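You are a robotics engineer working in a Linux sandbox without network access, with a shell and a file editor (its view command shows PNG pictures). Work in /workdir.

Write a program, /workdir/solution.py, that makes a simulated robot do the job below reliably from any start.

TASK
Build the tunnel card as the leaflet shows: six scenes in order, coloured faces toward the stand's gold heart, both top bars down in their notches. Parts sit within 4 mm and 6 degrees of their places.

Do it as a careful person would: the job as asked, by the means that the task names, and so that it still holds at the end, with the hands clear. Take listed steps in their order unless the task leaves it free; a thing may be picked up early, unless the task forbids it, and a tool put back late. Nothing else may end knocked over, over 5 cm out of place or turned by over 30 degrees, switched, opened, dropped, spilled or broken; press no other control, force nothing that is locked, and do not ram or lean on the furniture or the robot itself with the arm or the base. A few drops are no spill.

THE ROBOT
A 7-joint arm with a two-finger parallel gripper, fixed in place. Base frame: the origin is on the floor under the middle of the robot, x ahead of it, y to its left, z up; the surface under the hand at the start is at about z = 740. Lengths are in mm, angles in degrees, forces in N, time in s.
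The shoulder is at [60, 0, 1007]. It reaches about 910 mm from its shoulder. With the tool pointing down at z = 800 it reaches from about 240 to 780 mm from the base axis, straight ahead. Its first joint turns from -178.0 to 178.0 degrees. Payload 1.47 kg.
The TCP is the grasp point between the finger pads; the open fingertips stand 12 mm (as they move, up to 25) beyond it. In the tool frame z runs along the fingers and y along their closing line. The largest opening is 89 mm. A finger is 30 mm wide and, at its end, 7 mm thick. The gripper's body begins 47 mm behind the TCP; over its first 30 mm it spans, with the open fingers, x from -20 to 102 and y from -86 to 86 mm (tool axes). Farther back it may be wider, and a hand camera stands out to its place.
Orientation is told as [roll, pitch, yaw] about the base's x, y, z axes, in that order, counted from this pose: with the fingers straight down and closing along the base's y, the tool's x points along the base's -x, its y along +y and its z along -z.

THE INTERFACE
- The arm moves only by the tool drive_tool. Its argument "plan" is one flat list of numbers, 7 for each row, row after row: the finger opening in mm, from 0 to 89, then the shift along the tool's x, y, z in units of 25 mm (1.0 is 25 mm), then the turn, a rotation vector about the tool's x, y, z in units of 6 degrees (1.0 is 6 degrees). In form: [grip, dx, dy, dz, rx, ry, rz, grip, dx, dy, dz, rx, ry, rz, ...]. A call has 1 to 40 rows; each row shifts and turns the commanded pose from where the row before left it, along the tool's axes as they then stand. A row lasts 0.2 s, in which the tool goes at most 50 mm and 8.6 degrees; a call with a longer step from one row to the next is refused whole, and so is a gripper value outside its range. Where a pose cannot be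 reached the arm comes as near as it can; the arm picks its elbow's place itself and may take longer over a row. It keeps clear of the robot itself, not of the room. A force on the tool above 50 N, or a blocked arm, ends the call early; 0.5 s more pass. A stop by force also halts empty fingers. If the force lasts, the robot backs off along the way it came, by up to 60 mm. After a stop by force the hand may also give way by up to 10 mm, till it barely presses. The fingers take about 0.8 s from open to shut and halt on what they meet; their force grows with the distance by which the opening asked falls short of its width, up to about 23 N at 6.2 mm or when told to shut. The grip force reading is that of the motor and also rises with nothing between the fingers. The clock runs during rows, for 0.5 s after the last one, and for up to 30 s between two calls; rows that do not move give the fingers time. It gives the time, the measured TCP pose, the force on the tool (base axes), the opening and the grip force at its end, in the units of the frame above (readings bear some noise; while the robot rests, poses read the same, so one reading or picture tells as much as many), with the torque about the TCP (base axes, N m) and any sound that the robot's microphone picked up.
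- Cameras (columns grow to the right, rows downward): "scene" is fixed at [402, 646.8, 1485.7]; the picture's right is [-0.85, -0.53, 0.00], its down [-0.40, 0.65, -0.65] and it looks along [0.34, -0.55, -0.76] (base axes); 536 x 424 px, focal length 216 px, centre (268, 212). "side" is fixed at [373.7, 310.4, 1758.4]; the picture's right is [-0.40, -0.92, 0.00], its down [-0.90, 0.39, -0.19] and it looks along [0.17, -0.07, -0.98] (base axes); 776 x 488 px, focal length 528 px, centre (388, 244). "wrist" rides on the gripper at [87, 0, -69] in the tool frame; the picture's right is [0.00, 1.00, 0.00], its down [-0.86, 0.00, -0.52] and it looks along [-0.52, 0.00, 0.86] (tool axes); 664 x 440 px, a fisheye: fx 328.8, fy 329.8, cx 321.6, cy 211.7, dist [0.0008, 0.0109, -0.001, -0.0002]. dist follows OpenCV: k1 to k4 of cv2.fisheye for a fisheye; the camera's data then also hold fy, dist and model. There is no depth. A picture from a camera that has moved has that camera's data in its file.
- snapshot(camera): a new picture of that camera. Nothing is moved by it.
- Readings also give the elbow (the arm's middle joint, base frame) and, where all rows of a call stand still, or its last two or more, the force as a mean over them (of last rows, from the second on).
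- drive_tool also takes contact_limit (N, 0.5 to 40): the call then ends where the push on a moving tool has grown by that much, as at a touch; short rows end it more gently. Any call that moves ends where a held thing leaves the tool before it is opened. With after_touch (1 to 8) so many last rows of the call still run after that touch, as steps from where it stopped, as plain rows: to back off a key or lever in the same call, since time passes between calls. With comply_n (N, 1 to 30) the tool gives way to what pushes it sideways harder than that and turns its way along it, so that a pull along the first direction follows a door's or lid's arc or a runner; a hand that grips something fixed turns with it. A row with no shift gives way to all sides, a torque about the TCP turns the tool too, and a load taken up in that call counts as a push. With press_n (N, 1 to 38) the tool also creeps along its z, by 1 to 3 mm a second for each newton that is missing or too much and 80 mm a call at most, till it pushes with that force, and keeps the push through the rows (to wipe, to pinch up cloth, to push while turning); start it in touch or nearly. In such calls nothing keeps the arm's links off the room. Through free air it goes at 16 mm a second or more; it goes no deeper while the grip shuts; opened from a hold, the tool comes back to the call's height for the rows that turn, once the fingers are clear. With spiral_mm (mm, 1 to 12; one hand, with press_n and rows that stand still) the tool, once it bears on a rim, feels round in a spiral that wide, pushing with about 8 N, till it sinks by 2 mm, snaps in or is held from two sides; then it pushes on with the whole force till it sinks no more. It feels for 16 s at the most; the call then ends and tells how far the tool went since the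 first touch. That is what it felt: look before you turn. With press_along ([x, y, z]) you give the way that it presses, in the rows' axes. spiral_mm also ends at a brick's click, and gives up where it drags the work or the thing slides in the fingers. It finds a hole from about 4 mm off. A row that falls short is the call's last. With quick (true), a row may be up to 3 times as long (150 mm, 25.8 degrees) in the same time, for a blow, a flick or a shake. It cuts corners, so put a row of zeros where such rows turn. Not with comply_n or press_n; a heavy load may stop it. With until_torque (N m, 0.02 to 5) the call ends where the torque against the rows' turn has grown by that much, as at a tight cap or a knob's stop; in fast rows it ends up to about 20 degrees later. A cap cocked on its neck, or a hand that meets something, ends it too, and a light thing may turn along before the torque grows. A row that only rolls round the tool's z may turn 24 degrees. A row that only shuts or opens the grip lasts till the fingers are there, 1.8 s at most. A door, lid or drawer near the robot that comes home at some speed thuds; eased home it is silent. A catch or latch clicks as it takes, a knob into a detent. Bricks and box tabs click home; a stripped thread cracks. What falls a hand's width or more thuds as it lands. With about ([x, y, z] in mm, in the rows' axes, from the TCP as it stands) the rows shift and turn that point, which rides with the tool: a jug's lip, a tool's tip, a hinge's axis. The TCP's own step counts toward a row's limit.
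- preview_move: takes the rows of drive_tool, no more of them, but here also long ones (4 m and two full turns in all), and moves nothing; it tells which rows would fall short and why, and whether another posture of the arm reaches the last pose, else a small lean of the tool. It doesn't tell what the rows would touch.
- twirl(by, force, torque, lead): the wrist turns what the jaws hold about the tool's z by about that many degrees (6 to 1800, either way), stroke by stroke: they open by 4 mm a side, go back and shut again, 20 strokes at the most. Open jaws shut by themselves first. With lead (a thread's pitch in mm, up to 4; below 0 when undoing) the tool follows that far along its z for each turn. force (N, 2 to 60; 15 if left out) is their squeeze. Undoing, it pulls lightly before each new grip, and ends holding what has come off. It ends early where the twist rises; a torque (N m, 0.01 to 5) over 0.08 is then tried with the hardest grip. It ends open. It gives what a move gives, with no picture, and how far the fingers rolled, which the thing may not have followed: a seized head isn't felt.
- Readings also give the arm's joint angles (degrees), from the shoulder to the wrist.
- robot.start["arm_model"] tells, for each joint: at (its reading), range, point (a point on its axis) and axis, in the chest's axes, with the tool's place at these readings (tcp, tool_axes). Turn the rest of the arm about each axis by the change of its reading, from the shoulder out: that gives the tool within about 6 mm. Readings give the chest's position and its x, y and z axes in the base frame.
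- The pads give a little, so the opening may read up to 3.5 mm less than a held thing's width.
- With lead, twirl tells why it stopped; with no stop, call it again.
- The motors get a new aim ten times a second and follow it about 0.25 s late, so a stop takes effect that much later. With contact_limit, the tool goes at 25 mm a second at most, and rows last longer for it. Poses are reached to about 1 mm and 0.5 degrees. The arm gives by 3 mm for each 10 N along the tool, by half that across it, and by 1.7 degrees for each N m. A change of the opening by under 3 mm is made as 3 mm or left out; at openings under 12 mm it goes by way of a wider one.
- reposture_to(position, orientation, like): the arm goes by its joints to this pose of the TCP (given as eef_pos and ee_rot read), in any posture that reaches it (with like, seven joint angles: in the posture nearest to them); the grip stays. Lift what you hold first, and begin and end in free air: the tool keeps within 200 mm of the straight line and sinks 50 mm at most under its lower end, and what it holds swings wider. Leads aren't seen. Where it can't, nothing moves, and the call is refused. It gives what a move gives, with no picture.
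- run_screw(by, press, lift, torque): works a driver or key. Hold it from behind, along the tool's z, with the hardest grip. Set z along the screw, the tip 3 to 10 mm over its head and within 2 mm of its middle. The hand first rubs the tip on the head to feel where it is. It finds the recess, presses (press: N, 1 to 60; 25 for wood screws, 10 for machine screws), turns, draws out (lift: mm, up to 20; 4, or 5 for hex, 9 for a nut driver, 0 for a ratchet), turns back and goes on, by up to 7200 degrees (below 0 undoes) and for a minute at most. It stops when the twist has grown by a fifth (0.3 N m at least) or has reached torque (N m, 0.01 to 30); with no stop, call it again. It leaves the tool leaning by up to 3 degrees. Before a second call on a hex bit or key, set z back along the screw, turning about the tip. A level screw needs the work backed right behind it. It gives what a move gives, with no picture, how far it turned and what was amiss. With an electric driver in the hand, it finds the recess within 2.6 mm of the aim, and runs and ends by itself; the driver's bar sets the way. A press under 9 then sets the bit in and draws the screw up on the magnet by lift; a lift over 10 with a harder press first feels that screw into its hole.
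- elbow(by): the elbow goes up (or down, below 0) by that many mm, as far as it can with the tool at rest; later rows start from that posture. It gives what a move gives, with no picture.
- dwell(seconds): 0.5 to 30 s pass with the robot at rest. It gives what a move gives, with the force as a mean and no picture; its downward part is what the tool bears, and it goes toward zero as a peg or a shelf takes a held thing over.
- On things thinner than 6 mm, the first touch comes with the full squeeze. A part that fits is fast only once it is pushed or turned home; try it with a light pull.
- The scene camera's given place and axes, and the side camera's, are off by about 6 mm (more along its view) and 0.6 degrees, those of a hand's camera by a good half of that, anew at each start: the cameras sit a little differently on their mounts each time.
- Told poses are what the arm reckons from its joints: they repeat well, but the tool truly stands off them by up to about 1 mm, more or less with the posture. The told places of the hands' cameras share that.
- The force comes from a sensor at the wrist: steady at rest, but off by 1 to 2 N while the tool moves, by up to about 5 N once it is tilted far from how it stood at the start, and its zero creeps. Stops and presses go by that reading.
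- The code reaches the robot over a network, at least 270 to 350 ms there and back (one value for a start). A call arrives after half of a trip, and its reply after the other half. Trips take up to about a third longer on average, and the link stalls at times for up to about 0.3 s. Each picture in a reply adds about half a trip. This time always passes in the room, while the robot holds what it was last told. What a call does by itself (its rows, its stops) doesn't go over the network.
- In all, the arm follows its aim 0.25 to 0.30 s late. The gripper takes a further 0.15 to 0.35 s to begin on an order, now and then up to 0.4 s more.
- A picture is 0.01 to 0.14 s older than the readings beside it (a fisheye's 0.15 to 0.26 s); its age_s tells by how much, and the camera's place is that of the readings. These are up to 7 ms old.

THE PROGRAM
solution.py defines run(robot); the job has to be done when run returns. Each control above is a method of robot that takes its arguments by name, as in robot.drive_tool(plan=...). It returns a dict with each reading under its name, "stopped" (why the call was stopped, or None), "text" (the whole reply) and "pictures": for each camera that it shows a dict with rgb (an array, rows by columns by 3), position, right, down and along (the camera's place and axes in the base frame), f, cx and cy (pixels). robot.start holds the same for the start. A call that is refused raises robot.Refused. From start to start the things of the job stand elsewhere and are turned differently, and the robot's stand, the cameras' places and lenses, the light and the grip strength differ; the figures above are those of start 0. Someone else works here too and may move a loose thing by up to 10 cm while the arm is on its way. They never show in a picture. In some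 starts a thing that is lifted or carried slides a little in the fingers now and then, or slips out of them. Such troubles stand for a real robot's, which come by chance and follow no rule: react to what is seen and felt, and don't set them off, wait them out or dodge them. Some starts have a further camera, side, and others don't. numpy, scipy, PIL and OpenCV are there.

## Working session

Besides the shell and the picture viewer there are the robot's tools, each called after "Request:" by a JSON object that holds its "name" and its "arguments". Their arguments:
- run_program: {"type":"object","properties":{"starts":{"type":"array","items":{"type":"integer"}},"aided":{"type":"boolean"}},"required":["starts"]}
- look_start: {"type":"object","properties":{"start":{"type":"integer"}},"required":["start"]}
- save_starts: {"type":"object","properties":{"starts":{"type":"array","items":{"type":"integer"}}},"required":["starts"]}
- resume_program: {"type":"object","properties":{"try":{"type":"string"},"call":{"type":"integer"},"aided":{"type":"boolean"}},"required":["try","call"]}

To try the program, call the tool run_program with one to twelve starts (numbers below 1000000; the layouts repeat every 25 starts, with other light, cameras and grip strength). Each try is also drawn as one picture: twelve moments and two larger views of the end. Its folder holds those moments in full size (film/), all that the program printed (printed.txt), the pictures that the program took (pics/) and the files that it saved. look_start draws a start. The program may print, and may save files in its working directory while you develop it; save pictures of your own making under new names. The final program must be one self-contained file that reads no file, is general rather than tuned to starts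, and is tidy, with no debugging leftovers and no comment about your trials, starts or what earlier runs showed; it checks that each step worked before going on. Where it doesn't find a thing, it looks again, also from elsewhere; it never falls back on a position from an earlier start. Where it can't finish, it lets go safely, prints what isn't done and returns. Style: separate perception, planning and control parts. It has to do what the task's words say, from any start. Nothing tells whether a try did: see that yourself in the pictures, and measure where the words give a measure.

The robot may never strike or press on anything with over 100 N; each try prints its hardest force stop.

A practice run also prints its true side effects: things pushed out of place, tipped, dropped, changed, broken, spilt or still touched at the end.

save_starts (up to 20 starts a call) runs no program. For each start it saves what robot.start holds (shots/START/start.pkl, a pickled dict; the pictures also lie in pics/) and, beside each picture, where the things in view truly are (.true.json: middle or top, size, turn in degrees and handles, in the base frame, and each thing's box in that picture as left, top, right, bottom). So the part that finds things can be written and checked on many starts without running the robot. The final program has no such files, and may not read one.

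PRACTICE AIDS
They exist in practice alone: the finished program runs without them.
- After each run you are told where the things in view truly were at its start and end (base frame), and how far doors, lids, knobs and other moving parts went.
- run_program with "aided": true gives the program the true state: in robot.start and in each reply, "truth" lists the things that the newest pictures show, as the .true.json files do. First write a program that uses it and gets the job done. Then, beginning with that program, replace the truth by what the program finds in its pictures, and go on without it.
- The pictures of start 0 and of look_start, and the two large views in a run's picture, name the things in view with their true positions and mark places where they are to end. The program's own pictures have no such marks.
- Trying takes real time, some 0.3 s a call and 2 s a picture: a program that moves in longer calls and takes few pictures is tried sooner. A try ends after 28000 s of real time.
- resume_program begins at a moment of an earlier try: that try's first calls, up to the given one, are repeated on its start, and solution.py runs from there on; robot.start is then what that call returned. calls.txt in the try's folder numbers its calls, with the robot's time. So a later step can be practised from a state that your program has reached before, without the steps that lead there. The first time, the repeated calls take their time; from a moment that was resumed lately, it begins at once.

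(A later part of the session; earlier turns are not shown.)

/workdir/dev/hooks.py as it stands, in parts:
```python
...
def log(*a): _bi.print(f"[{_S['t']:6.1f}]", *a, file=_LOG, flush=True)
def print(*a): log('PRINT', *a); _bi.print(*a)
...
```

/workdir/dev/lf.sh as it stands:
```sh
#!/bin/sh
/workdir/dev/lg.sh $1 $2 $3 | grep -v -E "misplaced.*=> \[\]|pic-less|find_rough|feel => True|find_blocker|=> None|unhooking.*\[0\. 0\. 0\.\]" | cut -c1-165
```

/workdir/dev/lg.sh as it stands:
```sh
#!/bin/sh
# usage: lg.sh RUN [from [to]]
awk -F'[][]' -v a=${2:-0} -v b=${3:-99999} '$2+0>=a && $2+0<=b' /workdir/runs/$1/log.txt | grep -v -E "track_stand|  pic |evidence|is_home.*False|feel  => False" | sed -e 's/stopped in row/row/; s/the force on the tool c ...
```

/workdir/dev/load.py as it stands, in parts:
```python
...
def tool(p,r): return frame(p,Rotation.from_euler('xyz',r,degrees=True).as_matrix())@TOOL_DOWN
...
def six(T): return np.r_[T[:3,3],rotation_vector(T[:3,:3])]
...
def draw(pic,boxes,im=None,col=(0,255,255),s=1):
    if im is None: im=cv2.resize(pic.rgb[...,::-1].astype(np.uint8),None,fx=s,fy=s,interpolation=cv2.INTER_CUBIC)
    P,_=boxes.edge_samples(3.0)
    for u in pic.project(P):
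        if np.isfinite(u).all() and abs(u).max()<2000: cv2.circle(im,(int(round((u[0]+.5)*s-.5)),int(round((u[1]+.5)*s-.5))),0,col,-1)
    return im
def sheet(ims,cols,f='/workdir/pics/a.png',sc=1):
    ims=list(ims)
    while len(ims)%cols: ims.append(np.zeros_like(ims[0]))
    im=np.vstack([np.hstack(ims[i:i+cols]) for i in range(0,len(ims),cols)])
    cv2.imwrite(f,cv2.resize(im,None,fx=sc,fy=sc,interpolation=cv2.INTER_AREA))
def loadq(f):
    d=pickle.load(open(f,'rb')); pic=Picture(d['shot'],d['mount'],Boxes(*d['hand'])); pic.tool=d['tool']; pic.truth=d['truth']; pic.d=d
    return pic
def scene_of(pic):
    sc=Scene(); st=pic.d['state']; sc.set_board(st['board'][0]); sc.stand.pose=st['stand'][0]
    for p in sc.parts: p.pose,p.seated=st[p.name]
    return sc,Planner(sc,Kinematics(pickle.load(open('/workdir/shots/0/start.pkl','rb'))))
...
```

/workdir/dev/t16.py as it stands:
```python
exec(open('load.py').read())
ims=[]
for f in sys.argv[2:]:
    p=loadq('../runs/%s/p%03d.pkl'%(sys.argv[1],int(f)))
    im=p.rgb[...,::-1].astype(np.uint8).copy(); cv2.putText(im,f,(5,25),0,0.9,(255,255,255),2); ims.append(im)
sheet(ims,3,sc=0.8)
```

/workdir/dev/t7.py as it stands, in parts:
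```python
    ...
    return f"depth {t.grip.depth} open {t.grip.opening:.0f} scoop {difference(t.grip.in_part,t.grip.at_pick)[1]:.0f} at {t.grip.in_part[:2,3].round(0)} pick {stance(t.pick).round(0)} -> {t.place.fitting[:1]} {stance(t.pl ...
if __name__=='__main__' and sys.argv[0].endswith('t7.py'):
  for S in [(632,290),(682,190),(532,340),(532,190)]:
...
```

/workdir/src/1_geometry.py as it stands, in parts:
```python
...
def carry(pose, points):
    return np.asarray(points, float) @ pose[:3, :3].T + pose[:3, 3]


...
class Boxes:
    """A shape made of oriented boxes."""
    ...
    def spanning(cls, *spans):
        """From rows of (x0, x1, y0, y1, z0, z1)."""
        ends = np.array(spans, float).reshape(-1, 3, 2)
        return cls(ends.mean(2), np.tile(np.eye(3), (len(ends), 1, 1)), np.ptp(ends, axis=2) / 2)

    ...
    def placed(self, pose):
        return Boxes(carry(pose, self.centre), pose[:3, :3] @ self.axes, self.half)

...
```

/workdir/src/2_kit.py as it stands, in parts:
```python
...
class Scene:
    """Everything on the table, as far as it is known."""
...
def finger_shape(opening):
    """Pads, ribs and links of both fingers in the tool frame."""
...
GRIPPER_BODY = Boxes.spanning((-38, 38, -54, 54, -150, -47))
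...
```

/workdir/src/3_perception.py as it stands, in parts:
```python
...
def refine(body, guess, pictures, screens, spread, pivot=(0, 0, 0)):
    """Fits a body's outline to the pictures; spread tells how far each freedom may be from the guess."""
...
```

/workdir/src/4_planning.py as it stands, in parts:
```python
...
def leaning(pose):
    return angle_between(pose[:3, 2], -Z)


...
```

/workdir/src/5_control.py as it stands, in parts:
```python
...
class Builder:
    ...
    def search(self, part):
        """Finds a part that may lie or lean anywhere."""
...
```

Request:
{"name": "run_program", "arguments": {"starts": [124,125,126,127,128,129,130,131,132,133,134,135]}}

```text
start 124: the program ran to its end; ended at 1008 s after 610 calls; force stops 0; side effects: none; picture: runs/029_start124/film.png
truly, at the start (base frame, mm): sky scene card middle [559.0, 65.0, 801.0], turned -90.0 degrees; mountain scene card middle [513.0, 515.0, 801.0], turned -90.0 degrees; forest scene card middle [604.0, 65.0, 801.0], turned -90.0 degrees; cottage scene card middle [604.0, 515.0, 801.0], turned -90.0 degrees; garden scene card middle [514.0, 65.0, 801.0], turned -90.0 degrees; window scene card middle [555.0, 515.0, 802.0], turned -90.0 degrees; notched top bar middle [437.0, 378.0, 765.0], turned 0.0 degrees; notched top bar middle [437.0, 202.0, 765.0], turned 0.0 degrees; teal work board middle [522.0, 290.0, 752.0], turned -90.0 degrees; grooved card stand middle [582.0, 290.0, 775.0], turned -90.0 degrees; tunnel card leaflet middle [819.0, 173.0, 873.0], turned -93.0 degrees
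truly, at the end (base frame, mm): sky scene card middle [637.0, 290.0, 823.0], turned -90.0 degrees; mountain scene card middle [615.0, 290.0, 823.0], turned -90.0 degrees; forest scene card middle [593.0, 290.0, 823.0], turned -90.0 degrees; cottage scene card middle [571.0, 290.0, 823.0], turned -90.0 degrees; garden scene card middle [549.0, 290.0, 823.0], turned -90.0 degrees; window scene card middle [527.0, 290.0, 823.0], turned -90.0 degrees; notched top bar middle [582.0, 335.0, 873.0], turned -90.0 degrees; notched top bar middle [582.0, 245.0, 873.0], turned -90.0 degrees; grooved card stand middle [582.0, 290.0, 775.0], turned -90.0 degrees; teal work board middle [522.0, 290.0, 752.0], turned -90.0 degrees
sky card: it slipped out of the fingers
cottage card: it slipped out of the fingers
window card: it slipped out of the fingers
The tunnel card is built.

start 125: the program ran to its end; ended at 864 s after 548 calls; force stops 0; side effects: none; picture: runs/029_start125/film.png
truly, at the start (base frame, mm): sky scene card middle [609.0, 65.0, 801.0], turned -90.0 degrees; mountain scene card middle [563.0, 515.0, 801.0], turned -90.0 degrees; forest scene card middle [654.0, 65.0, 801.0], turned -90.0 degrees; cottage scene card middle [654.0, 515.0, 801.0], turned -90.0 degrees; garden scene card middle [564.0, 65.0, 801.0], turned -90.0 degrees; window scene card middle [605.0, 515.0, 802.0], turned -90.0 degrees; notched top bar middle [487.0, 378.0, 765.0], turned 0.0 degrees; notched top bar middle [487.0, 202.0, 765.0], turned 0.0 degrees
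truly, at the end (base frame, mm): sky scene card middle [688.0, 291.0, 823.0], turned -90.0 degrees; mountain scene card middle [666.0, 291.0, 823.0], turned -90.0 degrees; forest scene card middle [644.0, 291.0, 823.0], turned -90.0 degrees; cottage scene card middle [622.0, 290.0, 823.0], turned -90.0 degrees; garden scene card middle [600.0, 291.0, 823.0], turned -90.0 degrees; window scene card middle [578.0, 291.0, 823.0], turned -90.0 degrees; notched top bar middle [633.0, 336.0, 873.0], turned -90.0 degrees; notched top bar middle [633.0, 246.0, 873.0], turned -90.0 degrees; grooved card stand middle [633.0, 291.0, 775.0], turned -90.0 degrees; teal work board middle [572.0, 290.0, 752.0], turned -90.0 degrees
sky card: it slipped out of the fingers
window card: it slipped out of the fingers
The tunnel card is built.

start 126: the program ran to its end; ended at 1394 s after 886 calls; force stops 0; side effects: none; picture: runs/029_start126/film.png
truly, at the start (base frame, mm): sky scene card middle [609.0, 65.0, 801.0], turned -90.0 degrees; mountain scene card middle [563.0, 515.0, 801.0], turned -90.0 degrees; forest scene card middle [654.0, 65.0, 801.0], turned -90.0 degrees; cottage scene card middle [654.0, 515.0, 801.0], turned -90.0 degrees; garden scene card middle [564.0, 65.0, 801.0], turned -90.0 degrees; window scene card middle [605.0, 515.0, 802.0], turned -90.0 degrees; notched top bar middle [487.0, 378.0, 765.0], turned 0.0 degrees; notched top bar middle [487.0, 202.0, 765.0], turned 0.0 degrees
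truly, at the end (base frame, mm): sky scene card middle [693.0, 289.0, 823.0], turned -94.0 degrees; mountain scene card middle [671.0, 291.0, 823.0], turned -94.0 degrees; forest scene card middle [649.0, 292.0, 823.0], turned -94.0 degrees; cottage scene card middle [627.0, 293.0, 823.0], turned -94.0 degrees; garden scene card middle [605.0, 294.0, 823.0], turned -94.0 degrees; window scene card middle [583.0, 296.0, 823.0], turned -94.0 degrees; notched top bar middle [640.0, 337.0, 873.0], turned -94.0 degrees; notched top bar middle [635.0, 248.0, 873.0], turned 86.0 degrees; grooved card stand middle [638.0, 293.0, 775.0], turned -94.0 degrees; teal work board middle [573.0, 290.0, 752.0], turned -90.0 degrees
mountain card: it slipped out of the fingers
garden card: it slipped out of the fingers
right bar: it slipped out of the fingers
right bar: it slipped out of the fingers
right bar: the hand was held up on its way
left bar: it slipped out of the fingers
The tunnel card is built.

start 127: the program ran to its end; ended at 890 s after 553 calls; force stops 0; side effects: none; picture: runs/029_start127/film.png
truly, at the start (base frame, mm): sky scene card middle [609.0, 65.0, 801.0], turned -90.0 degrees; mountain scene card middle [563.0, 515.0, 801.0], turned -90.0 degrees; forest scene card middle [654.0, 65.0, 801.0], turned -90.0 degrees; cottage scene card middle [654.0, 515.0, 801.0], turned -90.0 degrees; garden scene card middle [564.0, 65.0, 801.0], turned -90.0 degrees; window scene card middle [605.0, 515.0, 802.0], turned -90.0 degrees; notched top bar middle [487.0, 378.0, 765.0], turned 0.0 degrees; notched top bar middle [487.0, 202.0, 765.0], turned 0.0 degrees; teal work board middle [572.0, 290.0, 752.0], turned -90.0 degrees
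truly, at the end (base frame, mm): sky scene card middle [687.0, 291.0, 823.0], turned -90.0 degrees; mountain scene card middle [664.0, 290.0, 823.0], turned -90.0 degrees; forest scene card middle [643.0, 290.0, 823.0], turned -90.0 degrees; cottage scene card middle [620.0, 290.0, 823.0], turned -90.0 degrees; garden scene card middle [599.0, 291.0, 823.0], turned -90.0 degrees; window scene card middle [576.0, 290.0, 823.0], turned -90.0 degrees; notched top bar middle [632.0, 335.0, 873.0], turned -90.0 degrees; notched top bar middle [631.0, 245.0, 873.0], turned -90.0 degrees; grooved card stand middle [632.0, 290.0, 775.0], turned -90.0 degrees; teal work board middle [572.0, 290.0, 752.0], turned -90.0 degrees; tunnel card leaflet middle [884.0, 324.0, 873.0], turned -88.0 degrees
sky card: it slipped out of the fingers
mountain card: it slipped out of the fingers
right bar: it slipped out of the fingers
The tunnel card is built.

start 128: the program ran to its end; ended at 940 s after 593 calls; force stops 0; side effects: none; picture: runs/029_start128/film.png
truly, at the start (base frame, mm): sky scene card middle [609.0, 65.0, 801.0], turned -90.0 degrees; mountain scene card middle [563.0, 515.0, 801.0], turned -90.0 degrees; forest scene card middle [654.0, 65.0, 801.0], turned -90.0 degrees; cottage scene card middle [654.0, 515.0, 801.0], turned -90.0 degrees; garden scene card middle [564.0, 65.0, 801.0], turned -90.0 degrees; window scene card middle [605.0, 515.0, 802.0], turned -90.0 degrees; notched top bar middle [487.0, 378.0, 765.0], turned 0.0 degrees; notched top bar middle [487.0, 202.0, 765.0], turned 0.0 degrees; teal work board middle [572.0, 290.0, 752.0], turned -90.0 degrees; grooved card stand middle [632.0, 290.0, 775.0],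 turned -90.0 degrees
truly, at the end (base frame, mm): sky scene card middle [687.0, 291.0, 823.0], turned -90.0 degrees; mountain scene card middle [665.0, 291.0, 823.0], turned -90.0 degrees; forest scene card middle [643.0, 291.0, 823.0], turned -90.0 degrees; cottage scene card middle [621.0, 291.0, 823.0], turned -90.0 degrees; garden scene card middle [599.0, 291.0, 823.0], turned -90.0 degrees; window scene card middle [577.0, 291.0, 823.0], turned -90.0 degrees; notched top bar middle [632.0, 335.0, 873.0], turned -90.0 degrees; notched top bar middle [632.0, 246.0, 873.0], turned -90.0 degrees; grooved card stand middle [632.0, 290.0, 775.0], turned -90.0 degrees; teal work board middle [572.0, 290.0, 752.0], turned -90.0 degrees
mountain card: it slipped out of the fingers
mountain card: it slipped out of the fingers
cottage card: it slipped out of the fingers
garden card: it slipped out of the fingers
left bar: it slipped out of the fingers
The tunnel card is built.

start 129: the program ran to its end; ended at 1167 s after 699 calls; force stops 0; side effects: none; picture: runs/029_start129/film.png
truly, at the start (base frame, mm): sky scene card middle [609.0, -35.0, 801.0], turned -90.0 degrees; mountain scene card middle [564.0, 415.0, 801.0], turned -90.0 degrees; forest scene card middle [654.0, -35.0, 801.0], turned -90.0 degrees; cottage scene card middle [654.0, 415.0, 801.0], turned -90.0 degrees; garden scene card middle [564.0, -35.0, 801.0], turned -90.0 degrees; window scene card middle [605.0, 415.0, 802.0], turned -90.0 degrees; notched top bar middle [487.0, 278.0, 765.0], turned 0.0 degrees; notched top bar middle [487.0, 102.0, 765.0], turned 0.0 degrees; teal work board middle [572.0, 190.0, 752.0], turned -90.0 degrees; grooved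 card stand middle [632.0, 190.0, 775.0], turned -90.0 degrees
truly, at the end (base frame, mm): sky scene card middle [683.0, 192.0, 823.0], turned -89.0 degrees; mountain scene card middle [661.0, 192.0, 823.0], turned -89.0 degrees; forest scene card middle [639.0, 191.0, 823.0], turned -89.0 degrees; cottage scene card middle [617.0, 191.0, 823.0], turned -89.0 degrees; garden scene card middle [595.0, 191.0, 823.0], turned -89.0 degrees; window scene card middle [573.0, 191.0, 823.0], turned -89.0 degrees; notched top bar middle [628.0, 236.0, 873.0], turned -89.0 degrees; notched top bar middle [629.0, 146.0, 873.0], turned -89.0 degrees; grooved card stand middle [628.0, 191.0, 775.0], turned -89.0 degrees; teal work board middle [568.0, 190.0, 752.0], turned -90.0 degrees; tunnel card leaflet middle [860.0, 230.0, 873.0], turned -91.0 degrees
mountain card: it slipped out of the fingers
forest card: it slipped out of the fingers
forest card: it slipped out of the fingers
forest card: it slid in the fingers and was put back
window card: it slipped out of the fingers
window card: the hand was held up on its way
The tunnel card is built.

start 130: the program ran to its end; ended at 2107 s after 1406 calls; force stops 1, the hardest at 50 N; side effects: tc comb1 is still touched; picture: runs/029_start130/film.png
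truly, at the start (base frame, mm): sky scene card middle [559.0, -35.0, 801.0], turned -90.0 degrees; mountain scene card middle [514.0, 415.0, 801.0], turned -90.0 degrees; forest scene card middle [604.0, -35.0, 801.0], turned -90.0 degrees; cottage scene card middle [604.0, 415.0, 801.0], turned -90.0 degrees; garden scene card middle [514.0, -35.0, 801.0], turned -90.0 degrees; window scene card middle [555.0, 415.0, 802.0], turned -90.0 degrees; notched top bar middle [437.0, 278.0, 765.0], turned 0.0 degrees; notched top bar middle [437.0, 102.0, 765.0], turned 0.0 degrees; teal work board middle [522.0, 190.0, 752.0], turned -90.0 degrees; grooved card stand middle [582.0, 190.0, 775.0], turned -90.0 degrees
truly, at the end (base frame, mm): sky scene card middle [637.0, 190.0, 823.0], turned -90.0 degrees; mountain scene card middle [615.0, 190.0, 823.0], turned -90.0 degrees; forest scene card middle [593.0, 190.0, 823.0], turned -90.0 degrees; cottage scene card middle [571.0, 190.0, 823.0], turned -90.0 degrees; garden scene card middle [549.0, 190.0, 823.0], turned -90.0 degrees; window scene card middle [527.0, 190.0, 823.0], turned -90.0 degrees; notched top bar middle [437.0, 278.0, 765.0], turned 0.0 degrees; notched top bar middle [469.0, 192.0, 1041.0], turned -125.0 degrees; grooved card stand middle [582.0, 190.0, 775.0], turned -90.0 degrees; teal work board middle [522.0, 190.0, 752.0], turned -90.0 degrees; tunnel card leaflet middle [832.0, 219.0, 873.0], turned -92.0 degrees
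forest card: it slipped out of the fingers
right bar: it slipped out of the fingers
right bar: the hand was held up on its way
right bar: it is not seen well enough
right bar: it is not seen well enough
right bar: it is not seen well enough
Not in its seat: right bar, left bar

start 131: the program ran to its end; ended at 1030 s after 631 calls; force stops 0; side effects: none; picture: runs/029_start131/film.png
truly, at the start (base frame, mm): sky scene card middle [609.0, -35.0, 801.0], turned -90.0 degrees; mountain scene card middle [564.0, 415.0, 801.0], turned -90.0 degrees; forest scene card middle [654.0, -35.0, 801.0], turned -90.0 degrees; cottage scene card middle [654.0, 415.0, 801.0], turned -90.0 degrees; garden scene card middle [564.0, -35.0, 801.0], turned -90.0 degrees; window scene card middle [605.0, 415.0, 802.0], turned -90.0 degrees; notched top bar middle [487.0, 278.0, 765.0], turned 0.0 degrees; notched top bar middle [487.0, 102.0, 765.0], turned 0.0 degrees; teal work board middle [572.0, 190.0, 752.0], turned -90.0 degrees; grooved card stand middle [632.0, 190.0, 775.0], turned -90.0 degrees
truly, at the end (base frame, mm): sky scene card middle [683.0, 185.0, 823.0], turned -93.0 degrees; mountain scene card middle [661.0, 186.0, 823.0], turned -93.0 degrees; forest scene card middle [639.0, 187.0, 823.0], turned -93.0 degrees; cottage scene card middle [617.0, 188.0, 823.0], turned -93.0 degrees; garden scene card middle [595.0, 189.0, 823.0], turned -93.0 degrees; window scene card middle [573.0, 189.0, 823.0], turned -93.0 degrees; notched top bar middle [630.0, 232.0, 873.0], turned -93.0 degrees; notched top bar middle [626.0, 142.0, 873.0], turned -93.0 degrees; grooved card stand middle [628.0, 187.0, 775.0], turned -93.0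 degrees; teal work board middle [572.0, 190.0, 752.0], turned -90.0 degrees
forest card: it slipped out of the fingers
window card: it slipped out of the fingers
right bar: it slipped out of the fingers
The tunnel card is built.

start 132: the program ran to its end; ended at 1225 s after 732 calls; force stops 0; side effects: none; picture: runs/029_start132/film.png
truly, at the start (base frame, mm): sky scene card middle [609.0, -35.0, 801.0], turned -90.0 degrees; mountain scene card middle [564.0, 415.0, 801.0], turned -90.0 degrees; forest scene card middle [654.0, -35.0, 801.0], turned -90.0 degrees; cottage scene card middle [654.0, 415.0, 801.0], turned -90.0 degrees; garden scene card middle [564.0, -35.0, 801.0], turned -90.0 degrees; window scene card middle [605.0, 415.0, 802.0], turned -90.0 degrees; notched top bar middle [487.0, 278.0, 765.0], turned 0.0 degrees; notched top bar middle [487.0, 102.0, 765.0], turned 0.0 degrees; teal work board middle [572.0, 190.0, 752.0], turned -90.0 degrees; grooved card stand middle [632.0, 190.0, 775.0], turned -90.0 degrees
truly, at the end (base frame, mm): sky scene card middle [687.0, 190.0, 823.0], turned -90.0 degrees; mountain scene card middle [665.0, 190.0, 823.0], turned -90.0 degrees; forest scene card middle [643.0, 191.0, 823.0], turned -90.0 degrees; cottage scene card middle [621.0, 190.0, 823.0], turned -90.0 degrees; garden scene card middle [599.0, 190.0, 823.0], turned -90.0 degrees; window scene card middle [577.0, 190.0, 823.0], turned -90.0 degrees; notched top bar middle [632.0, 235.0, 873.0], turned -90.0 degrees; notched top bar middle [632.0, 145.0, 873.0], turned -90.0 degrees; grooved card stand middle [632.0, 190.0, 775.0], turned -90.0 degrees; teal work board middle [572.0, 190.0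, 752.0], turned -90.0 degrees; tunnel card leaflet middle [881.0, 224.0, 873.0], turned -86.0 degrees
forest card: it slid in the fingers and was put back
cottage card: it slipped out of the fingers
window card: it slipped out of the fingers
left bar: it slipped out of the fingers
The tunnel card is built.

start 133: the program ran to its end; ended at 1508 s after 973 calls; force stops 0; side effects: none; picture: runs/029_start133/film.png
truly, at the start (base frame, mm): sky scene card middle [609.0, 15.0, 801.0], turned -90.0 degrees; mountain scene card middle [564.0, 465.0, 801.0], turned -90.0 degrees; forest scene card middle [654.0, 15.0, 801.0], turned -90.0 degrees; cottage scene card middle [654.0, 465.0, 801.0], turned -90.0 degrees; garden scene card middle [564.0, 15.0, 801.0], turned -90.0 degrees; window scene card middle [605.0, 465.0, 802.0], turned -90.0 degrees; notched top bar middle [487.0, 328.0, 765.0], turned 0.0 degrees; notched top bar middle [487.0, 152.0, 765.0], turned 0.0 degrees
truly, at the end (base frame, mm): sky scene card middle [702.0, 241.0, 823.0], turned -88.0 degrees; mountain scene card middle [680.0, 241.0, 823.0], turned -88.0 degrees; forest scene card middle [658.0, 240.0, 823.0], turned -88.0 degrees; cottage scene card middle [636.0, 240.0, 823.0], turned -88.0 degrees; garden scene card middle [614.0, 238.0, 823.0], turned -88.0 degrees; window scene card middle [592.0, 237.0, 823.0], turned -88.0 degrees; notched top bar middle [645.0, 285.0, 873.0], turned -88.0 degrees; notched top bar middle [649.0, 195.0, 873.0], turned -88.0 degrees; teal work board middle [572.0, 240.0, 752.0], turned -90.0 degrees; grooved card stand middle [647.0, 240.0, 775.0], turned -88.0 degrees; tunnel card leaflet middle [878.0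, 312.0, 873.0], turned -88.0 degrees
sky card: it slipped out of the fingers
forest card: it slipped out of the fingers
cottage card: it slipped out of the fingers
cottage card: it is not seen well enough
The tunnel card is built.

start 134: the program ran to its end; ended at 905 s after 582 calls; force stops 0; side effects: none; picture: runs/029_start134/film.png
truly, at the start (base frame, mm): sky scene card middle [509.0, 115.0, 801.0], turned -90.0 degrees; mountain scene card middle [463.0, 565.0, 801.0], turned -90.0 degrees; forest scene card middle [554.0, 115.0, 801.0], turned -90.0 degrees; cottage scene card middle [554.0, 565.0, 801.0], turned -90.0 degrees; garden scene card middle [464.0, 115.0, 801.0], turned -90.0 degrees; window scene card middle [505.0, 565.0, 802.0], turned -90.0 degrees; notched top bar middle [387.0, 428.0, 765.0], turned 0.0 degrees; notched top bar middle [387.0, 252.0, 765.0], turned 0.0 degrees; teal work board middle [472.0, 340.0, 752.0], turned -90.0 degrees; grooved card stand middle [532.0, 340.0, 775.0], turned -90.0 degrees
truly, at the end (base frame, mm): sky scene card middle [587.0, 341.0, 823.0], turned -90.0 degrees; mountain scene card middle [565.0, 340.0, 823.0], turned -90.0 degrees; forest scene card middle [543.0, 340.0, 823.0], turned -90.0 degrees; cottage scene card middle [521.0, 340.0, 823.0], turned -90.0 degrees; garden scene card middle [499.0, 340.0, 823.0], turned -90.0 degrees; window scene card middle [477.0, 340.0, 823.0], turned -90.0 degrees; notched top bar middle [532.0, 385.0, 873.0], turned -90.0 degrees; notched top bar middle [532.0, 295.0, 873.0], turned -90.0 degrees; grooved card stand middle [532.0, 340.0, 775.0], turned -90.0 degrees; teal work board middle [472.0, 340.0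, 752.0], turned -90.0 degrees; tunnel card leaflet middle [764.0, 405.0, 873.0], turned -90.0 degrees
mountain card: it slipped out of the fingers
forest card: it slipped out of the fingers
window card: it slipped out of the fingers
The tunnel card is built.

start 135: the program ran to its end; ended at 1596 s after 980 calls; force stops 0; side effects: none; picture: runs/029_start135/film.png
truly, at the start (base frame, mm): sky scene card middle [609.0, -35.0, 801.0], turned -90.0 degrees; mountain scene card middle [564.0, 415.0, 801.0], turned -90.0 degrees; forest scene card middle [654.0, -35.0, 801.0], turned -90.0 degrees; cottage scene card middle [654.0, 415.0, 801.0], turned -90.0 degrees; garden scene card middle [564.0, -35.0, 801.0], turned -90.0 degrees; window scene card middle [605.0, 415.0, 802.0], turned -90.0 degrees; notched top bar middle [487.0, 278.0, 765.0], turned 0.0 degrees; notched top bar middle [487.0, 102.0, 765.0], turned 0.0 degrees; teal work board middle [572.0, 190.0, 752.0], turned -90.0 degrees
truly, at the end (base frame, mm): sky scene card middle [646.0, 91.0, 823.0], turned -133.0 degrees; mountain scene card middle [630.0, 106.0, 823.0], turned -133.0 degrees; forest scene card middle [613.0, 121.0, 823.0], turned -133.0 degrees; cottage scene card middle [598.0, 136.0, 823.0], turned -133.0 degrees; garden scene card middle [581.0, 151.0, 823.0], turned -133.0 degrees; window scene card middle [565.0, 166.0, 823.0], turned -133.0 degrees; notched top bar middle [636.0, 161.0, 873.0], turned 47.0 degrees; notched top bar middle [575.0, 96.0, 873.0], turned 47.0 degrees; grooved card stand middle [606.0, 129.0, 775.0], turned -133.0 degrees; teal work board middle [572.0, 185.0, 752.0], turned -89.0 degrees; tunnel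 card leaflet middle [886.0, 209.0, 873.0], turned -85.0 degrees
mountain card: it slipped out of the fingers
mountain card: no way to take it is found
forest card: it slipped out of the fingers
right bar: it slipped out of the fingers
right bar: it does not go into its place
right bar: the fingers did not get hold of it alone
left bar: it slipped out of the fingers
The tunnel card is built.
```

```bash
cd /workdir; grep PRINT runs/029_start130/log.txt | cut -c1-100 | head -6; dev/lf.sh 029_start130 560 800 | grep -v held_pose | head -22; echo; grep -E "PRINT|search_stand" runs/029_start135/log.txt | cut -c1-150
```

```text
[   0.0] PRINT plan ['left bar', 'right bar', 'forest card'] ()
[ 230.2] PRINT forced drop forest card [ 595.   191.4 1002.3   90.1   -0.    -0. ]
[ 236.4] PRINT forest card: it slipped out of the fingers
[ 774.5] PRINT forced drop right bar [438.4 102.6 927.5  89.9  -0.   -0. ]
[ 780.7] PRINT right bar: it slipped out of the fingers
[ 889.2] PRINT right bar: the hand was held up on its way
[ 586.2] stop [572.9 176.3 867.2 90.1 -0. 0.1] row 27: touch [-0.1, -0.2, 1.3] w 1.4
[ 602.2] fit_standing cottage card [p66,p67] => Fit([572.4 190.9 824.3 69.3 -69.1 -69.3] hits 133 miss 5 doubt 1.02) 
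[ 602.2] is_home cottage card => True 
[ 611.7] fit_standing garden card [p68] => Fit([515.3 -34.8 801.6 68. -67.8 -70. ] hits 120 miss 2 doubt 0.45) 
[ 611.7] choose_transfer garden card => T(depth 34 open 20 scoop 0 at [ 0. 43.3] pick [513.6 -34.8 844.9 90.2 -0. 0. ] -> hover 44 [551.1 190.4 823.6 69.3 -69.3 -69.
[ 630.8] grasp width 1.4
[ 658.7] stop [550.9 190. 867.7 90.1 0.2 -0.1] row 27: touch [-0.3, 0.0, 1.1] w 1.4
[ 673.2] fit_standing garden card [p73,p74] => Fit([550.3 190.7 824.4 69.3 -69.2 -69.4] hits 133 miss 3 doubt 1.01) 
[ 673.2] is_home garden card => True 
[ 678.6] fit_standing window card [p75] => Fit([557. 415.8 801.9 70.7 -70.9 -68.5] hits 99 miss 1 doubt 0.46) 
[ 678.6] choose_transfer window card => T(depth 34 open 20 scoop 0 at [ 0. 43.3] pick [558.8 415.7 845.3 89.8 -0. -0. ] -> hover 44 [529.4 190.4 823.6 69.3 -69.2 -69
[ 693.4] grasp width 1.4
[ 724.6] stop [528.6 189.6 867. 90. 0.2 0.1] row 26: touch [0.0, -0.3, 0.7] w 1.4
[ 739.1] fit_standing window card [p80,p81] => Fit([528. 190.9 824.6 69.2 -69.4 -69.3] hits 133 miss 5 doubt 1.00) 
[ 739.1] is_home window card => True 
[ 747.4] fit_standing right bar [p82] => Fit([438.3 102.4 765.1 69. -69. -69.5] hits 47 miss 0 doubt 0.45) 
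[ 747.4] choose_transfer right bar => T(depth 22 open 24 scoop 0 at [ 0. 19.1] pick [438.2 102.4 784.1 90. -0. -0. ] -> hover 42 [ 585.3 145.3 873.1 0.2 -127.2 -127.
[ 769.7] grasp width 6.1
[ 774.5] PRINT forced drop right bar [438.4 102.6 927.5 89.9 -0. -0. ]
[ 780.7] PRINT right bar: it slipped out of the fingers
[ 789.1] fit_standing right bar [p83] => Fit([435.5 102. 765.1 68. -68.2 -70.2] hits 12 miss 23 doubt 0.81) 
[ 798.5] fit_standing right bar [p83,p84] => Fit([431.4 103.3 776.3 70.4 -70.6 -68.5] hits 53 miss 21 doubt 0.36) 

[   0.0] PRINT plan ['forest card', 'mountain card', 'left bar'] ('side', 'scene')
[  21.8] search_stand  [p1,p2,p3] => Fit([629.7 193.1 749.    0.    0.    0.8] hits 337 miss 4 doubt 0.18) (2.2s)
[ 165.8] PRINT forced drop mountain card [561.4 415.2 948.7  89.8   0.1   0.3]
[ 172.3] PRINT mountain card: it slipped out of the fingers
[ 297.7] PRINT mountain card: no way to take it is found
[ 426.4] PRINT forced drop forest card [ 645.1  145.6 1001.4   90.     0.1    0. ]
[ 432.8] PRINT forest card: it slipped out of the fingers
[ 795.9] PRINT right bar: it slipped out of the fingers
[ 835.3] search_stand  [p72] => Fit([713.5 182.1 748.3   0.    0.   17.4] hits 6 miss 6 doubt 4.00) 
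[ 845.1] search_stand  [p73] => Fit([706.7 182.1 748.3   0.    0.   13.4] hits 58 miss 0 doubt 0.37) 
[1006.7] PRINT right bar: it does not go into its place
[1039.4] search_stand  [p96] => Fit([578.8 132.1 748.3  -0.   -0.  -23.9] hits 21 miss 11 doubt 0.83) 
[1064.8] PRINT right bar: the fingers did not get hold of it alone
[1073.3] search_stand  [p97] => Fit([607.2 130.9 748.3  -0.    0.  -43.1] hits 55 miss 0 doubt 0.35) 
[1244.3] PRINT forced drop left bar [486.  271.8 937.3  90.8   0.2  -0.3]
[1250.9] PRINT left bar: it slipped out of the fingers
[1595.7] PRINT The tunnel card is built.
```

```bash
cd /workdir; dev/lf.sh 029_start130 800 960 | grep -v held_pose | head -12; echo; dev/lf.sh 029_start135 770 1130 | grep -v held_pose | head -48; cd dev; python t16.py 029_start130 88 90 91 93 94 95
```

```text
[ 856.8] fit_anyhow right bar [p88,p89,p90,p91] => Fit([422.6 103.2 760.9 -27.5 -27.7 86.8] hits 208 miss 9 doubt 0.15) (2.3s)
[ 856.8] choose_transfer right bar => T(depth 5 open 46 scoop 15 at [0. 0.] pick [415.1 103.2 782.6 89.9 -20.3 -0.1] -> hover 25 [558.1 -34.1 768.1 0. 0. 90. ]) (4.8
[ 883.4] stop [416.6 104. 781.4 89.9 -20.1 -0.2] row 12: touch [-2.0, -0.3, 5.4] w 45.7
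[ 888.0] grasp width 24.8
[ 889.2] stop [417. 104. 788. 90. -19.7 -0. ] row 2: the force on the tool passed its limit at 50 N (the [-7.5, -2.2, 20.7] w 20.5
[ 889.2] PRINT right bar: the hand was held up on its way
[ 943.0] fit_anyhow right bar [p95,p96,p97,p98] => Fit([536.6 178.9 860.2 -27.7 -0.7 -82.7] hits 29 miss 35 doubt 0.92) (2.4s)

[ 771.2] fit_standing right bar [p70] => Fit([486.6 102.3 764.3 68.9 -69. -69.5] hits 46 miss 1 doubt 0.47) 
[ 771.2] choose_transfer right bar => T(depth 22 open 24 scoop 0 at [ 0. 19.1] pick [486.4 102.3 783.3 90. 0. 0. ] -> hover 42 [ 633.1 145.1 872.3 0.1 -127.2 -127.2]
[ 789.7] grasp width 5.9
[ 793.9] stop [486.6 102. 925.9 89.9 -0. -0.1] row 7: the held thing left the tool[0.2, 0.4, 0.0] w 0.0
[ 795.9] PRINT right bar: it slipped out of the fingers
[ 804.8] fit_standing right bar [p71] => Fit([491.9 105.6 764.2 71. -64.6 -65.7] hits 42 miss 1 doubt 0.50) 
[ 804.8] choose_transfer right bar => T(depth 22 open 24 scoop 0 at [ 0. 19.1] pick [491.6 105.5 783.3 95.5 0. -0. ] -> hover 42 [ 633.4 145.3 872.3 0.2 -127.2 -127.
[ 823.8] grasp width 5.9
[ 835.3] search_stand [p72] => Fit([713.5 182.1 748.3 0. 0. 17.4] hits 6 miss 6 doubt 4.00) 
[ 845.1] search_stand [p73] => Fit([706.7 182.1 748.3 0. 0. 13.4] hits 58 miss 0 doubt 0.37) 
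[ 865.6] stop [717.7 138.4 925. 13.1 -0.5 -0. ] row 9: touch [-0.6, 0.5, 1.0] w 5.9
[ 893.9] stop [715.9 138. 930.1 13.7 -0.3 -0.1] row 7: touch [-0.6, 0.6, 1.1] w 5.9
[ 922.1] stop [719.8 139.6 928.9 13. -0.8 0.1] row 7: touch [-0.6, -0.5, 1.4] w 5.9
[ 950.0] stop [717.5 139.8 929.8 13.5 -0.1 0.1] row 7: touch [-0.5, 0.1, 1.8] w 5.9
[ 978.0] stop [718.3 137.4 929.5 13.7 0. -0.2] row 6: touch [-0.7, 0.6, 1.3] w 5.9
[1005.5] stop [719.2 139. 933.3 14.2 -0.3 0. ] row 5: touch [-0.9, 0.4, 1.4] w 5.9
[1006.7] PRINT right bar: it does not go into its place
[1019.0] stop [480.8 -35.7 816. 89.7 0.1 -0.2] row 28: touch [0.3, 0.4, -0.5] w 5.9
[1020.5] stop [481.3 -35.7 811.7 89.8 0.1 -0.6] row 4: touch [0.4, 0.4, -0.4] w 5.9
[1039.4] search_stand [p96] => Fit([578.8 132.1 748.3 -0. -0. -23.9] hits 21 miss 11 doubt 0.83) 
[1039.4] fit_standing right bar [p96] => Fit([471.7 -35.5 792.6 73.9 -73.2 -66.9] hits 42 miss 5 doubt 0.50) 
[1039.4] choose_transfer right bar => T(depth 22 open 24 scoop 0 at [ 0. 19.1] pick [469.8 -35.7 811.6 -90. -5.7 -0.6] -> hover 42 [718.4 138.9 872.3 89.5 11. 11. ])
[1064.8] grasp width 23.9
[1064.8] PRINT right bar: the fingers did not get hold of it alone
[1073.3] search_stand [p97] => Fit([607.2 130.9 748.3 -0. 0. -43.1] hits 55 miss 0 doubt 0.35) 
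[1073.3] fit_standing right bar [p97] => Fit([470.2 -35.8 792.4 74.2 -73.4 -66.7] hits 48 miss 9 doubt 0.49) 
[1083.7] fit_standing right bar [p97,p98] => Fit([475.4 -34.5 779.8 72.8 -71.9 -67.6] hits 61 miss 53 doubt 0.40) 
```

View /workdir/pics/a.png

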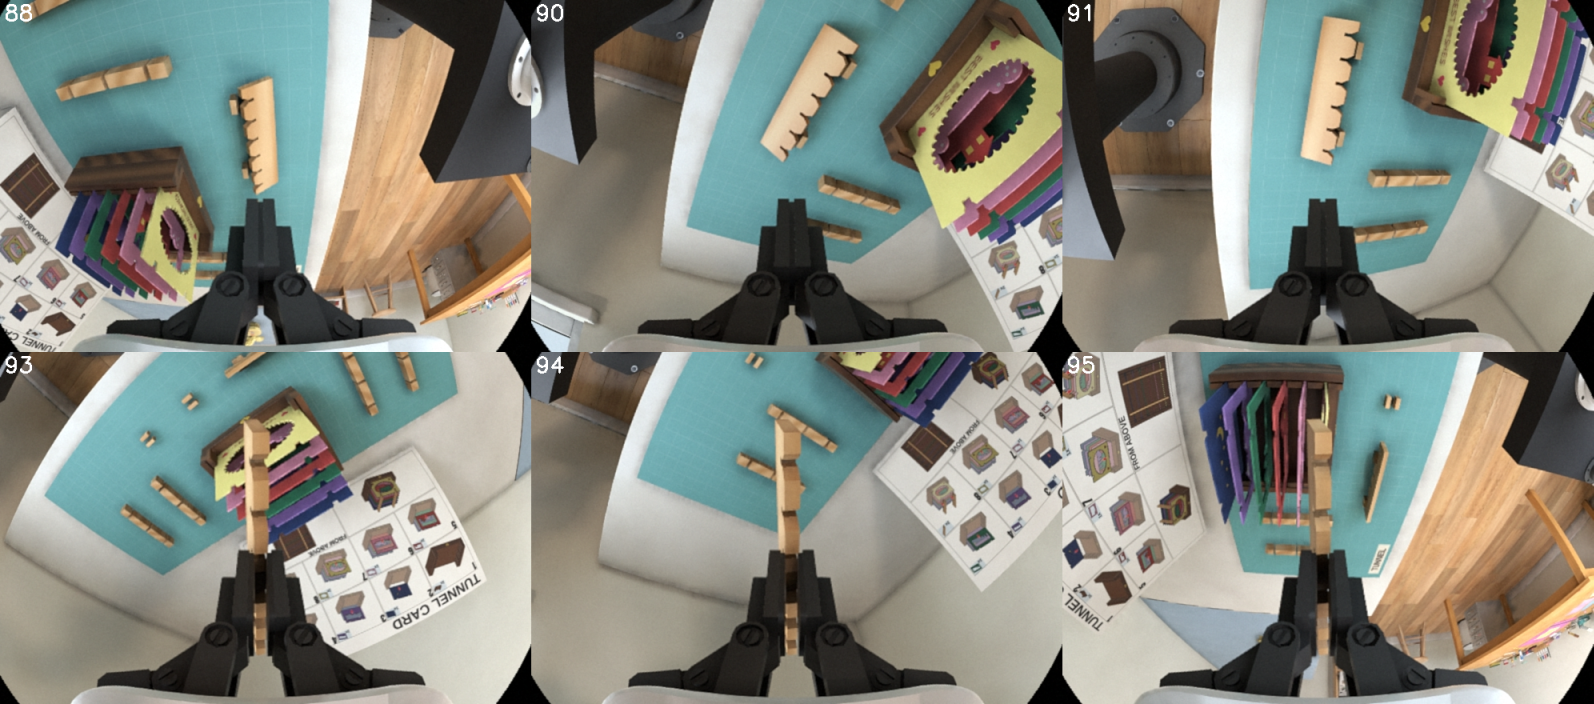

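```bash
cd /workdir/dev; grep -E "track_stand" ../runs/029_start135/log.txt | awk -F'[][]' '$2+0>830 && $2+0<900' | cut -c1-140 | tail -12; cat > t22.py <<'E'
exec(open('load.py').read())
ims=[]
for f in sys.argv[2:]:
    p=loadq('../runs/%s/p%03d.pkl'%(sys.argv[1],int(f))); q=loadq('../runs/%s/p%03d.pkl'%(sys.argv[1],int(f)+1)); sc,_=scene_of(q)
    im=draw(p,sc.stand.boxes); cv2.putText(im,f,(5,25),0,0.9,(255,255,255),2); ims.append(im)
sheet(ims,3,sc=0.8)
E
python t22.py 029_start135 72 73 74 75 96 97
```

```text
[ 845.1] track_stand  [p73] => Fit([714.1 194.2 748.3  -0.    0.  -76.7] hits 45 miss 3 doubt 0.54) 
[ 845.1] track_stand  [p73] => Fit([714.3 194.2 748.3  -0.    0.  -76.5] hits 45 miss 0 doubt 0.55) 
[ 845.1] track_stand  [p73] => Fit([706.7 182.1 748.3   0.    0.   13.4] hits 58 miss 0 doubt 0.37) 
[ 845.1] track_stand  [p73] => Fit([706.7 182.1 748.3   0.    0.   13.4] hits 58 miss 0 doubt 0.37) 
[ 853.4] track_stand  [p74] => Fit([706.3 183.9 748.3   0.    0.   13.4] hits 2 miss 0 doubt 4.00) 
[ 856.9] track_stand  [p75] => Fit([706.2 184.  748.3  -0.    0.   12.5] hits 4 miss 0 doubt 4.00) 
[ 869.7] track_stand  [p76] => Fit([706.2 184.2 748.3   0.    0.   12.4] hits 3 miss 0 doubt 4.00) 
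[ 869.7] track_stand  [p76] => Fit([706.3 183.9 748.3  -0.    0.   12.7] hits 6 miss 0 doubt 4.00) 
[ 878.9] track_stand  [p77] => Fit([706.6 182.3 748.3   0.    0.   13.5] hits 58 miss 0 doubt 0.37) 
[ 886.4] track_stand  [p78] => Fit([706.2 184.2 748.3   0.    0.   12.5] hits 3 miss 0 doubt 4.00) 
[ 889.8] track_stand  [p79] => Fit([706.2 184.1 748.3   0.    0.   12.5] hits 3 miss 0 doubt 4.00) 
[ 897.8] track_stand  [p80] => Fit([706.3 183.8 748.3   0.    0.   12.4] hits 3 miss 0 doubt 4.00) 
```

View /workdir/pics/a.png

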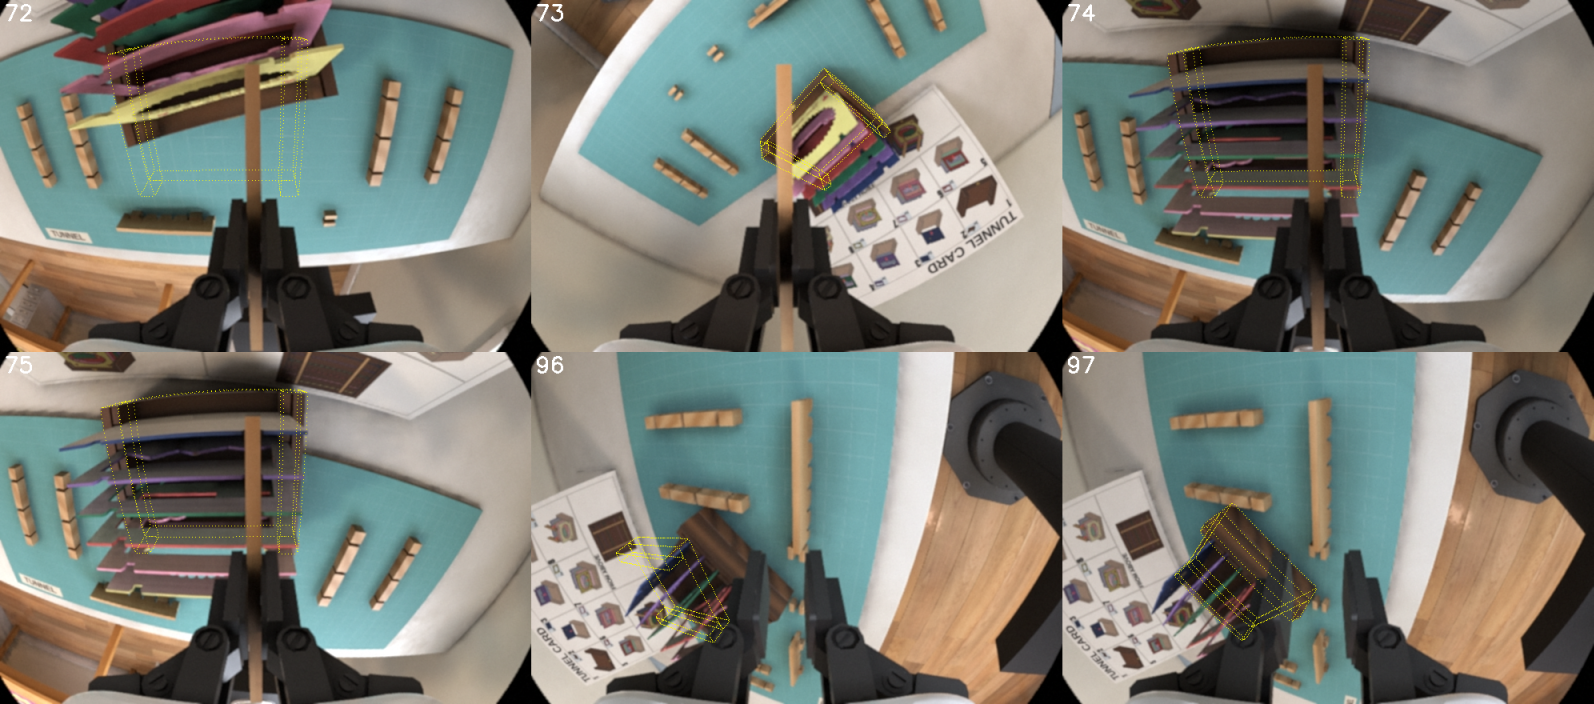

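```bash
cd /workdir/dev; cat > t23.py <<'E'
exec(open('load.py').read())
import re
SP=np.array([2,10,0.5,0.1,0.1,8.0])
def fit(p,bar):
    p.hand=(finger_shape(6)+GRIPPER_BODY).placed(p.tool); pose=p.tool@p.d['hold']
    f=refine(bar,pose,[p],Boxes.spanning(),SP,pivot=carry(inv(p.d['hold']),(0,0,15)))
    return f,six(inv(pose)@f.pose)
if __name__=='__main__':
  for d in sorted(glob.glob('../runs/02[469]_*')):
    L=open(d+'/log.txt').read().splitlines(); held=False; out=[]
    for l in L:
        if 'choose_transfer' in l: held='bar' in l and 'hover 42' in l
        if 'PRINT' in l or 'fit_standing' in l: held=False
        m=re.search(r'  pic (\d+) ',l)
        if held and m and len(out)<8:
            p=loadq(d+'/p%03d.pkl'%int(m[1]))
            if p.tool[2,3]<900 or abs(leaning(p.tool))>3 or len(p.hand.centre)<12: continue
            f,v=fit(p,Scene().bars[0]); out.append(f"{m[1]}:{v[0]:.0f},{v[1]:.0f},{v[5]:.0f}({f.hits}/{f.misses})")
    print(d[-12:].replace('_start',' '),' '.join(out))
E
python t23.py
```

```text
024 100 58:-1,0,-1(42/0) 59:-1,0,-0(42/0) 63:-1,2,-0(42/0) 64:-1,2,-1(42/0)
024 101 57:-1,1,0(44/0) 58:-1,2,-0(44/0) 63:-3,2,-1(43/0) 64:-2,2,-1(44/0)
024 102 63:-0,2,1(39/0) 64:0,2,0(41/0) 68:-0,-0,-2(39/0) 69:0,1,-2(39/0)
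024 103 56:-0,1,-1(41/0) 57:-0,2,-0(42/0) 61:-2,1,-1(44/0) 62:-2,1,-1(43/0)
024 104 52:-1,2,-0(41/0) 53:-1,2,-0(40/0) 57:-1,2,-0(42/0) 58:-0,2,-1(42/0)
024 105 52:-0,3,-0(42/0) 53:-0,2,-1(41/0) 57:-0,2,-1(41/0) 58:-1,2,-0(41/0)
024 106 55:-1,2,-1(44/0) 56:-1,2,-1(43/0) 60:-1,4,1(41/0) 61:-1,2,-1(39/0)
024 107 52:-1,2,0(44/0) 53:-1,2,0(42/0) 57:-1,1,-1(42/0) 58:-1,2,-1(43/0)
024 108 52:-0,2,0(45/0) 53:-0,1,0(44/0) 57:-0,2,0(44/0) 58:-0,2,-0(44/0)
024 109 55:-2,3,-0(46/0) 56:-2,3,-0(47/0) 60:-2,2,-0(45/0) 61:-2,1,-1(44/0)
024 110 
024 111 
026 112 78:-1,2,-0(41/0) 79:-0,1,-1(40/0) 83:-0,-1,-1(41/0) 84:-0,-0,-1(40/0)
026 113 70:-1,2,-1(44/0) 71:-1,1,-1(43/0) 75:-1,3,0(43/0) 76:-1,2,-1(42/0)
026 114 77:-0,3,-0(30/0) 78:-0,3,0(31/0) 82:-1,3,-1(29/0) 83:-0,1,-0(30/0)
026 115 73:-1,1,-1(44/0) 74:-1,1,-1(44/0) 78:-1,1,-0(47/0) 79:-1,1,-1(46/0)
026 116 
026 117 90:0,-9,-1(40/0) 91:0,-9,-0(40/0) 112:-1,1,-1(40/0) 113:-1,1,-0(41/0)
026 118 72:0,1,-1(42/0) 73:-0,1,-1(40/0) 77:-0,1,-1(41/0) 78:-1,2,-0(42/0)
026 119 193:-1,2,-1(46/0) 194:-1,2,-1(47/0) 198:-1,1,-1(47/0) 199:-1,2,-0(47/0)
026 120 76:1,2,-0(41/0) 77:1,2,-0(42/0) 81:-0,2,-0(41/0) 82:-0,1,-2(41/0)
026 121 55:0,2,-0(41/0) 56:-0,2,0(42/0)
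026 122 71:-0,2,0(44/0) 72:0,1,-1(45/0) 76:-1,3,0(44/0) 77:-0,2,-1(45/0)
026 123 82:1,1,1(42/0) 83:1,1,1(42/0) 87:-1,-0,-1(40/0) 88:-1,-0,-2(39/0)
029 124 79:-2,3,-1(32/0) 80:-2,3,-0(31/0) 84:-2,4,-0(32/0) 85:-2,4,0(32/0)
029 125 70:-1,6,1(46/0) 71:-1,5,0(45/0) 75:-0,3,-1(32/0) 76:-0,2,-0(32/0)
029 126 102:-0,-1,-0(42/0) 103:-0,-2,-1(42/0)
029 127 68:-2,1,-1(42/0) 69:-2,2,-1(43/0) 73:-2,2,-1(43/0) 74:-2,2,-0(44/0)
029 128 61:-1,-13,1(47/0) 62:-1,-13,0(45/0) 63:-1,-13,-0(46/0) 64:-1,-14,-0(46/0) 65:-1,-13,-0(45/0) 66:-1,-14,-0(45/0) 67:-1,-13,-0(46/0) 78:2,1,1(46/0)
029 129 85:-1,2,1(41/0) 86:-1,2,0(42/0) 90:-1,1,-1(44/0) 91:-1,1,-1(43/0)
029 130 
029 131 79:-0,0,1(42/0) 80:-0,1,0(40/0) 84:-1,1,-1(41/0) 85:-1,1,-1(42/0)
029 132 103:0,2,0(41/0) 104:0,2,0(41/0) 109:-0,2,-1(42/0) 110:-0,2,-1(42/0)
029 133 147:-1,1,-0(41/0) 148:-1,1,-1(39/0) 152:-2,2,-0(42/0) 153:-2,2,-0(42/0)
029 134 71:-1,3,0(41/0) 72:-1,3,-0(39/0) 76:-1,3,0(42/0) 77:-1,2,-0(43/0)
029 135 72:-0,-26,0(41/2) 74:2,-24,-5(39/0) 75:1,-21,-2(40/0) 76:2,-22,-3(42/0) 78:1,-26,-1(43/0) 79:2,-27,-4(43/0) 80:1,-27,-4(43/0) 82:1,-28,-5(41/0)
```

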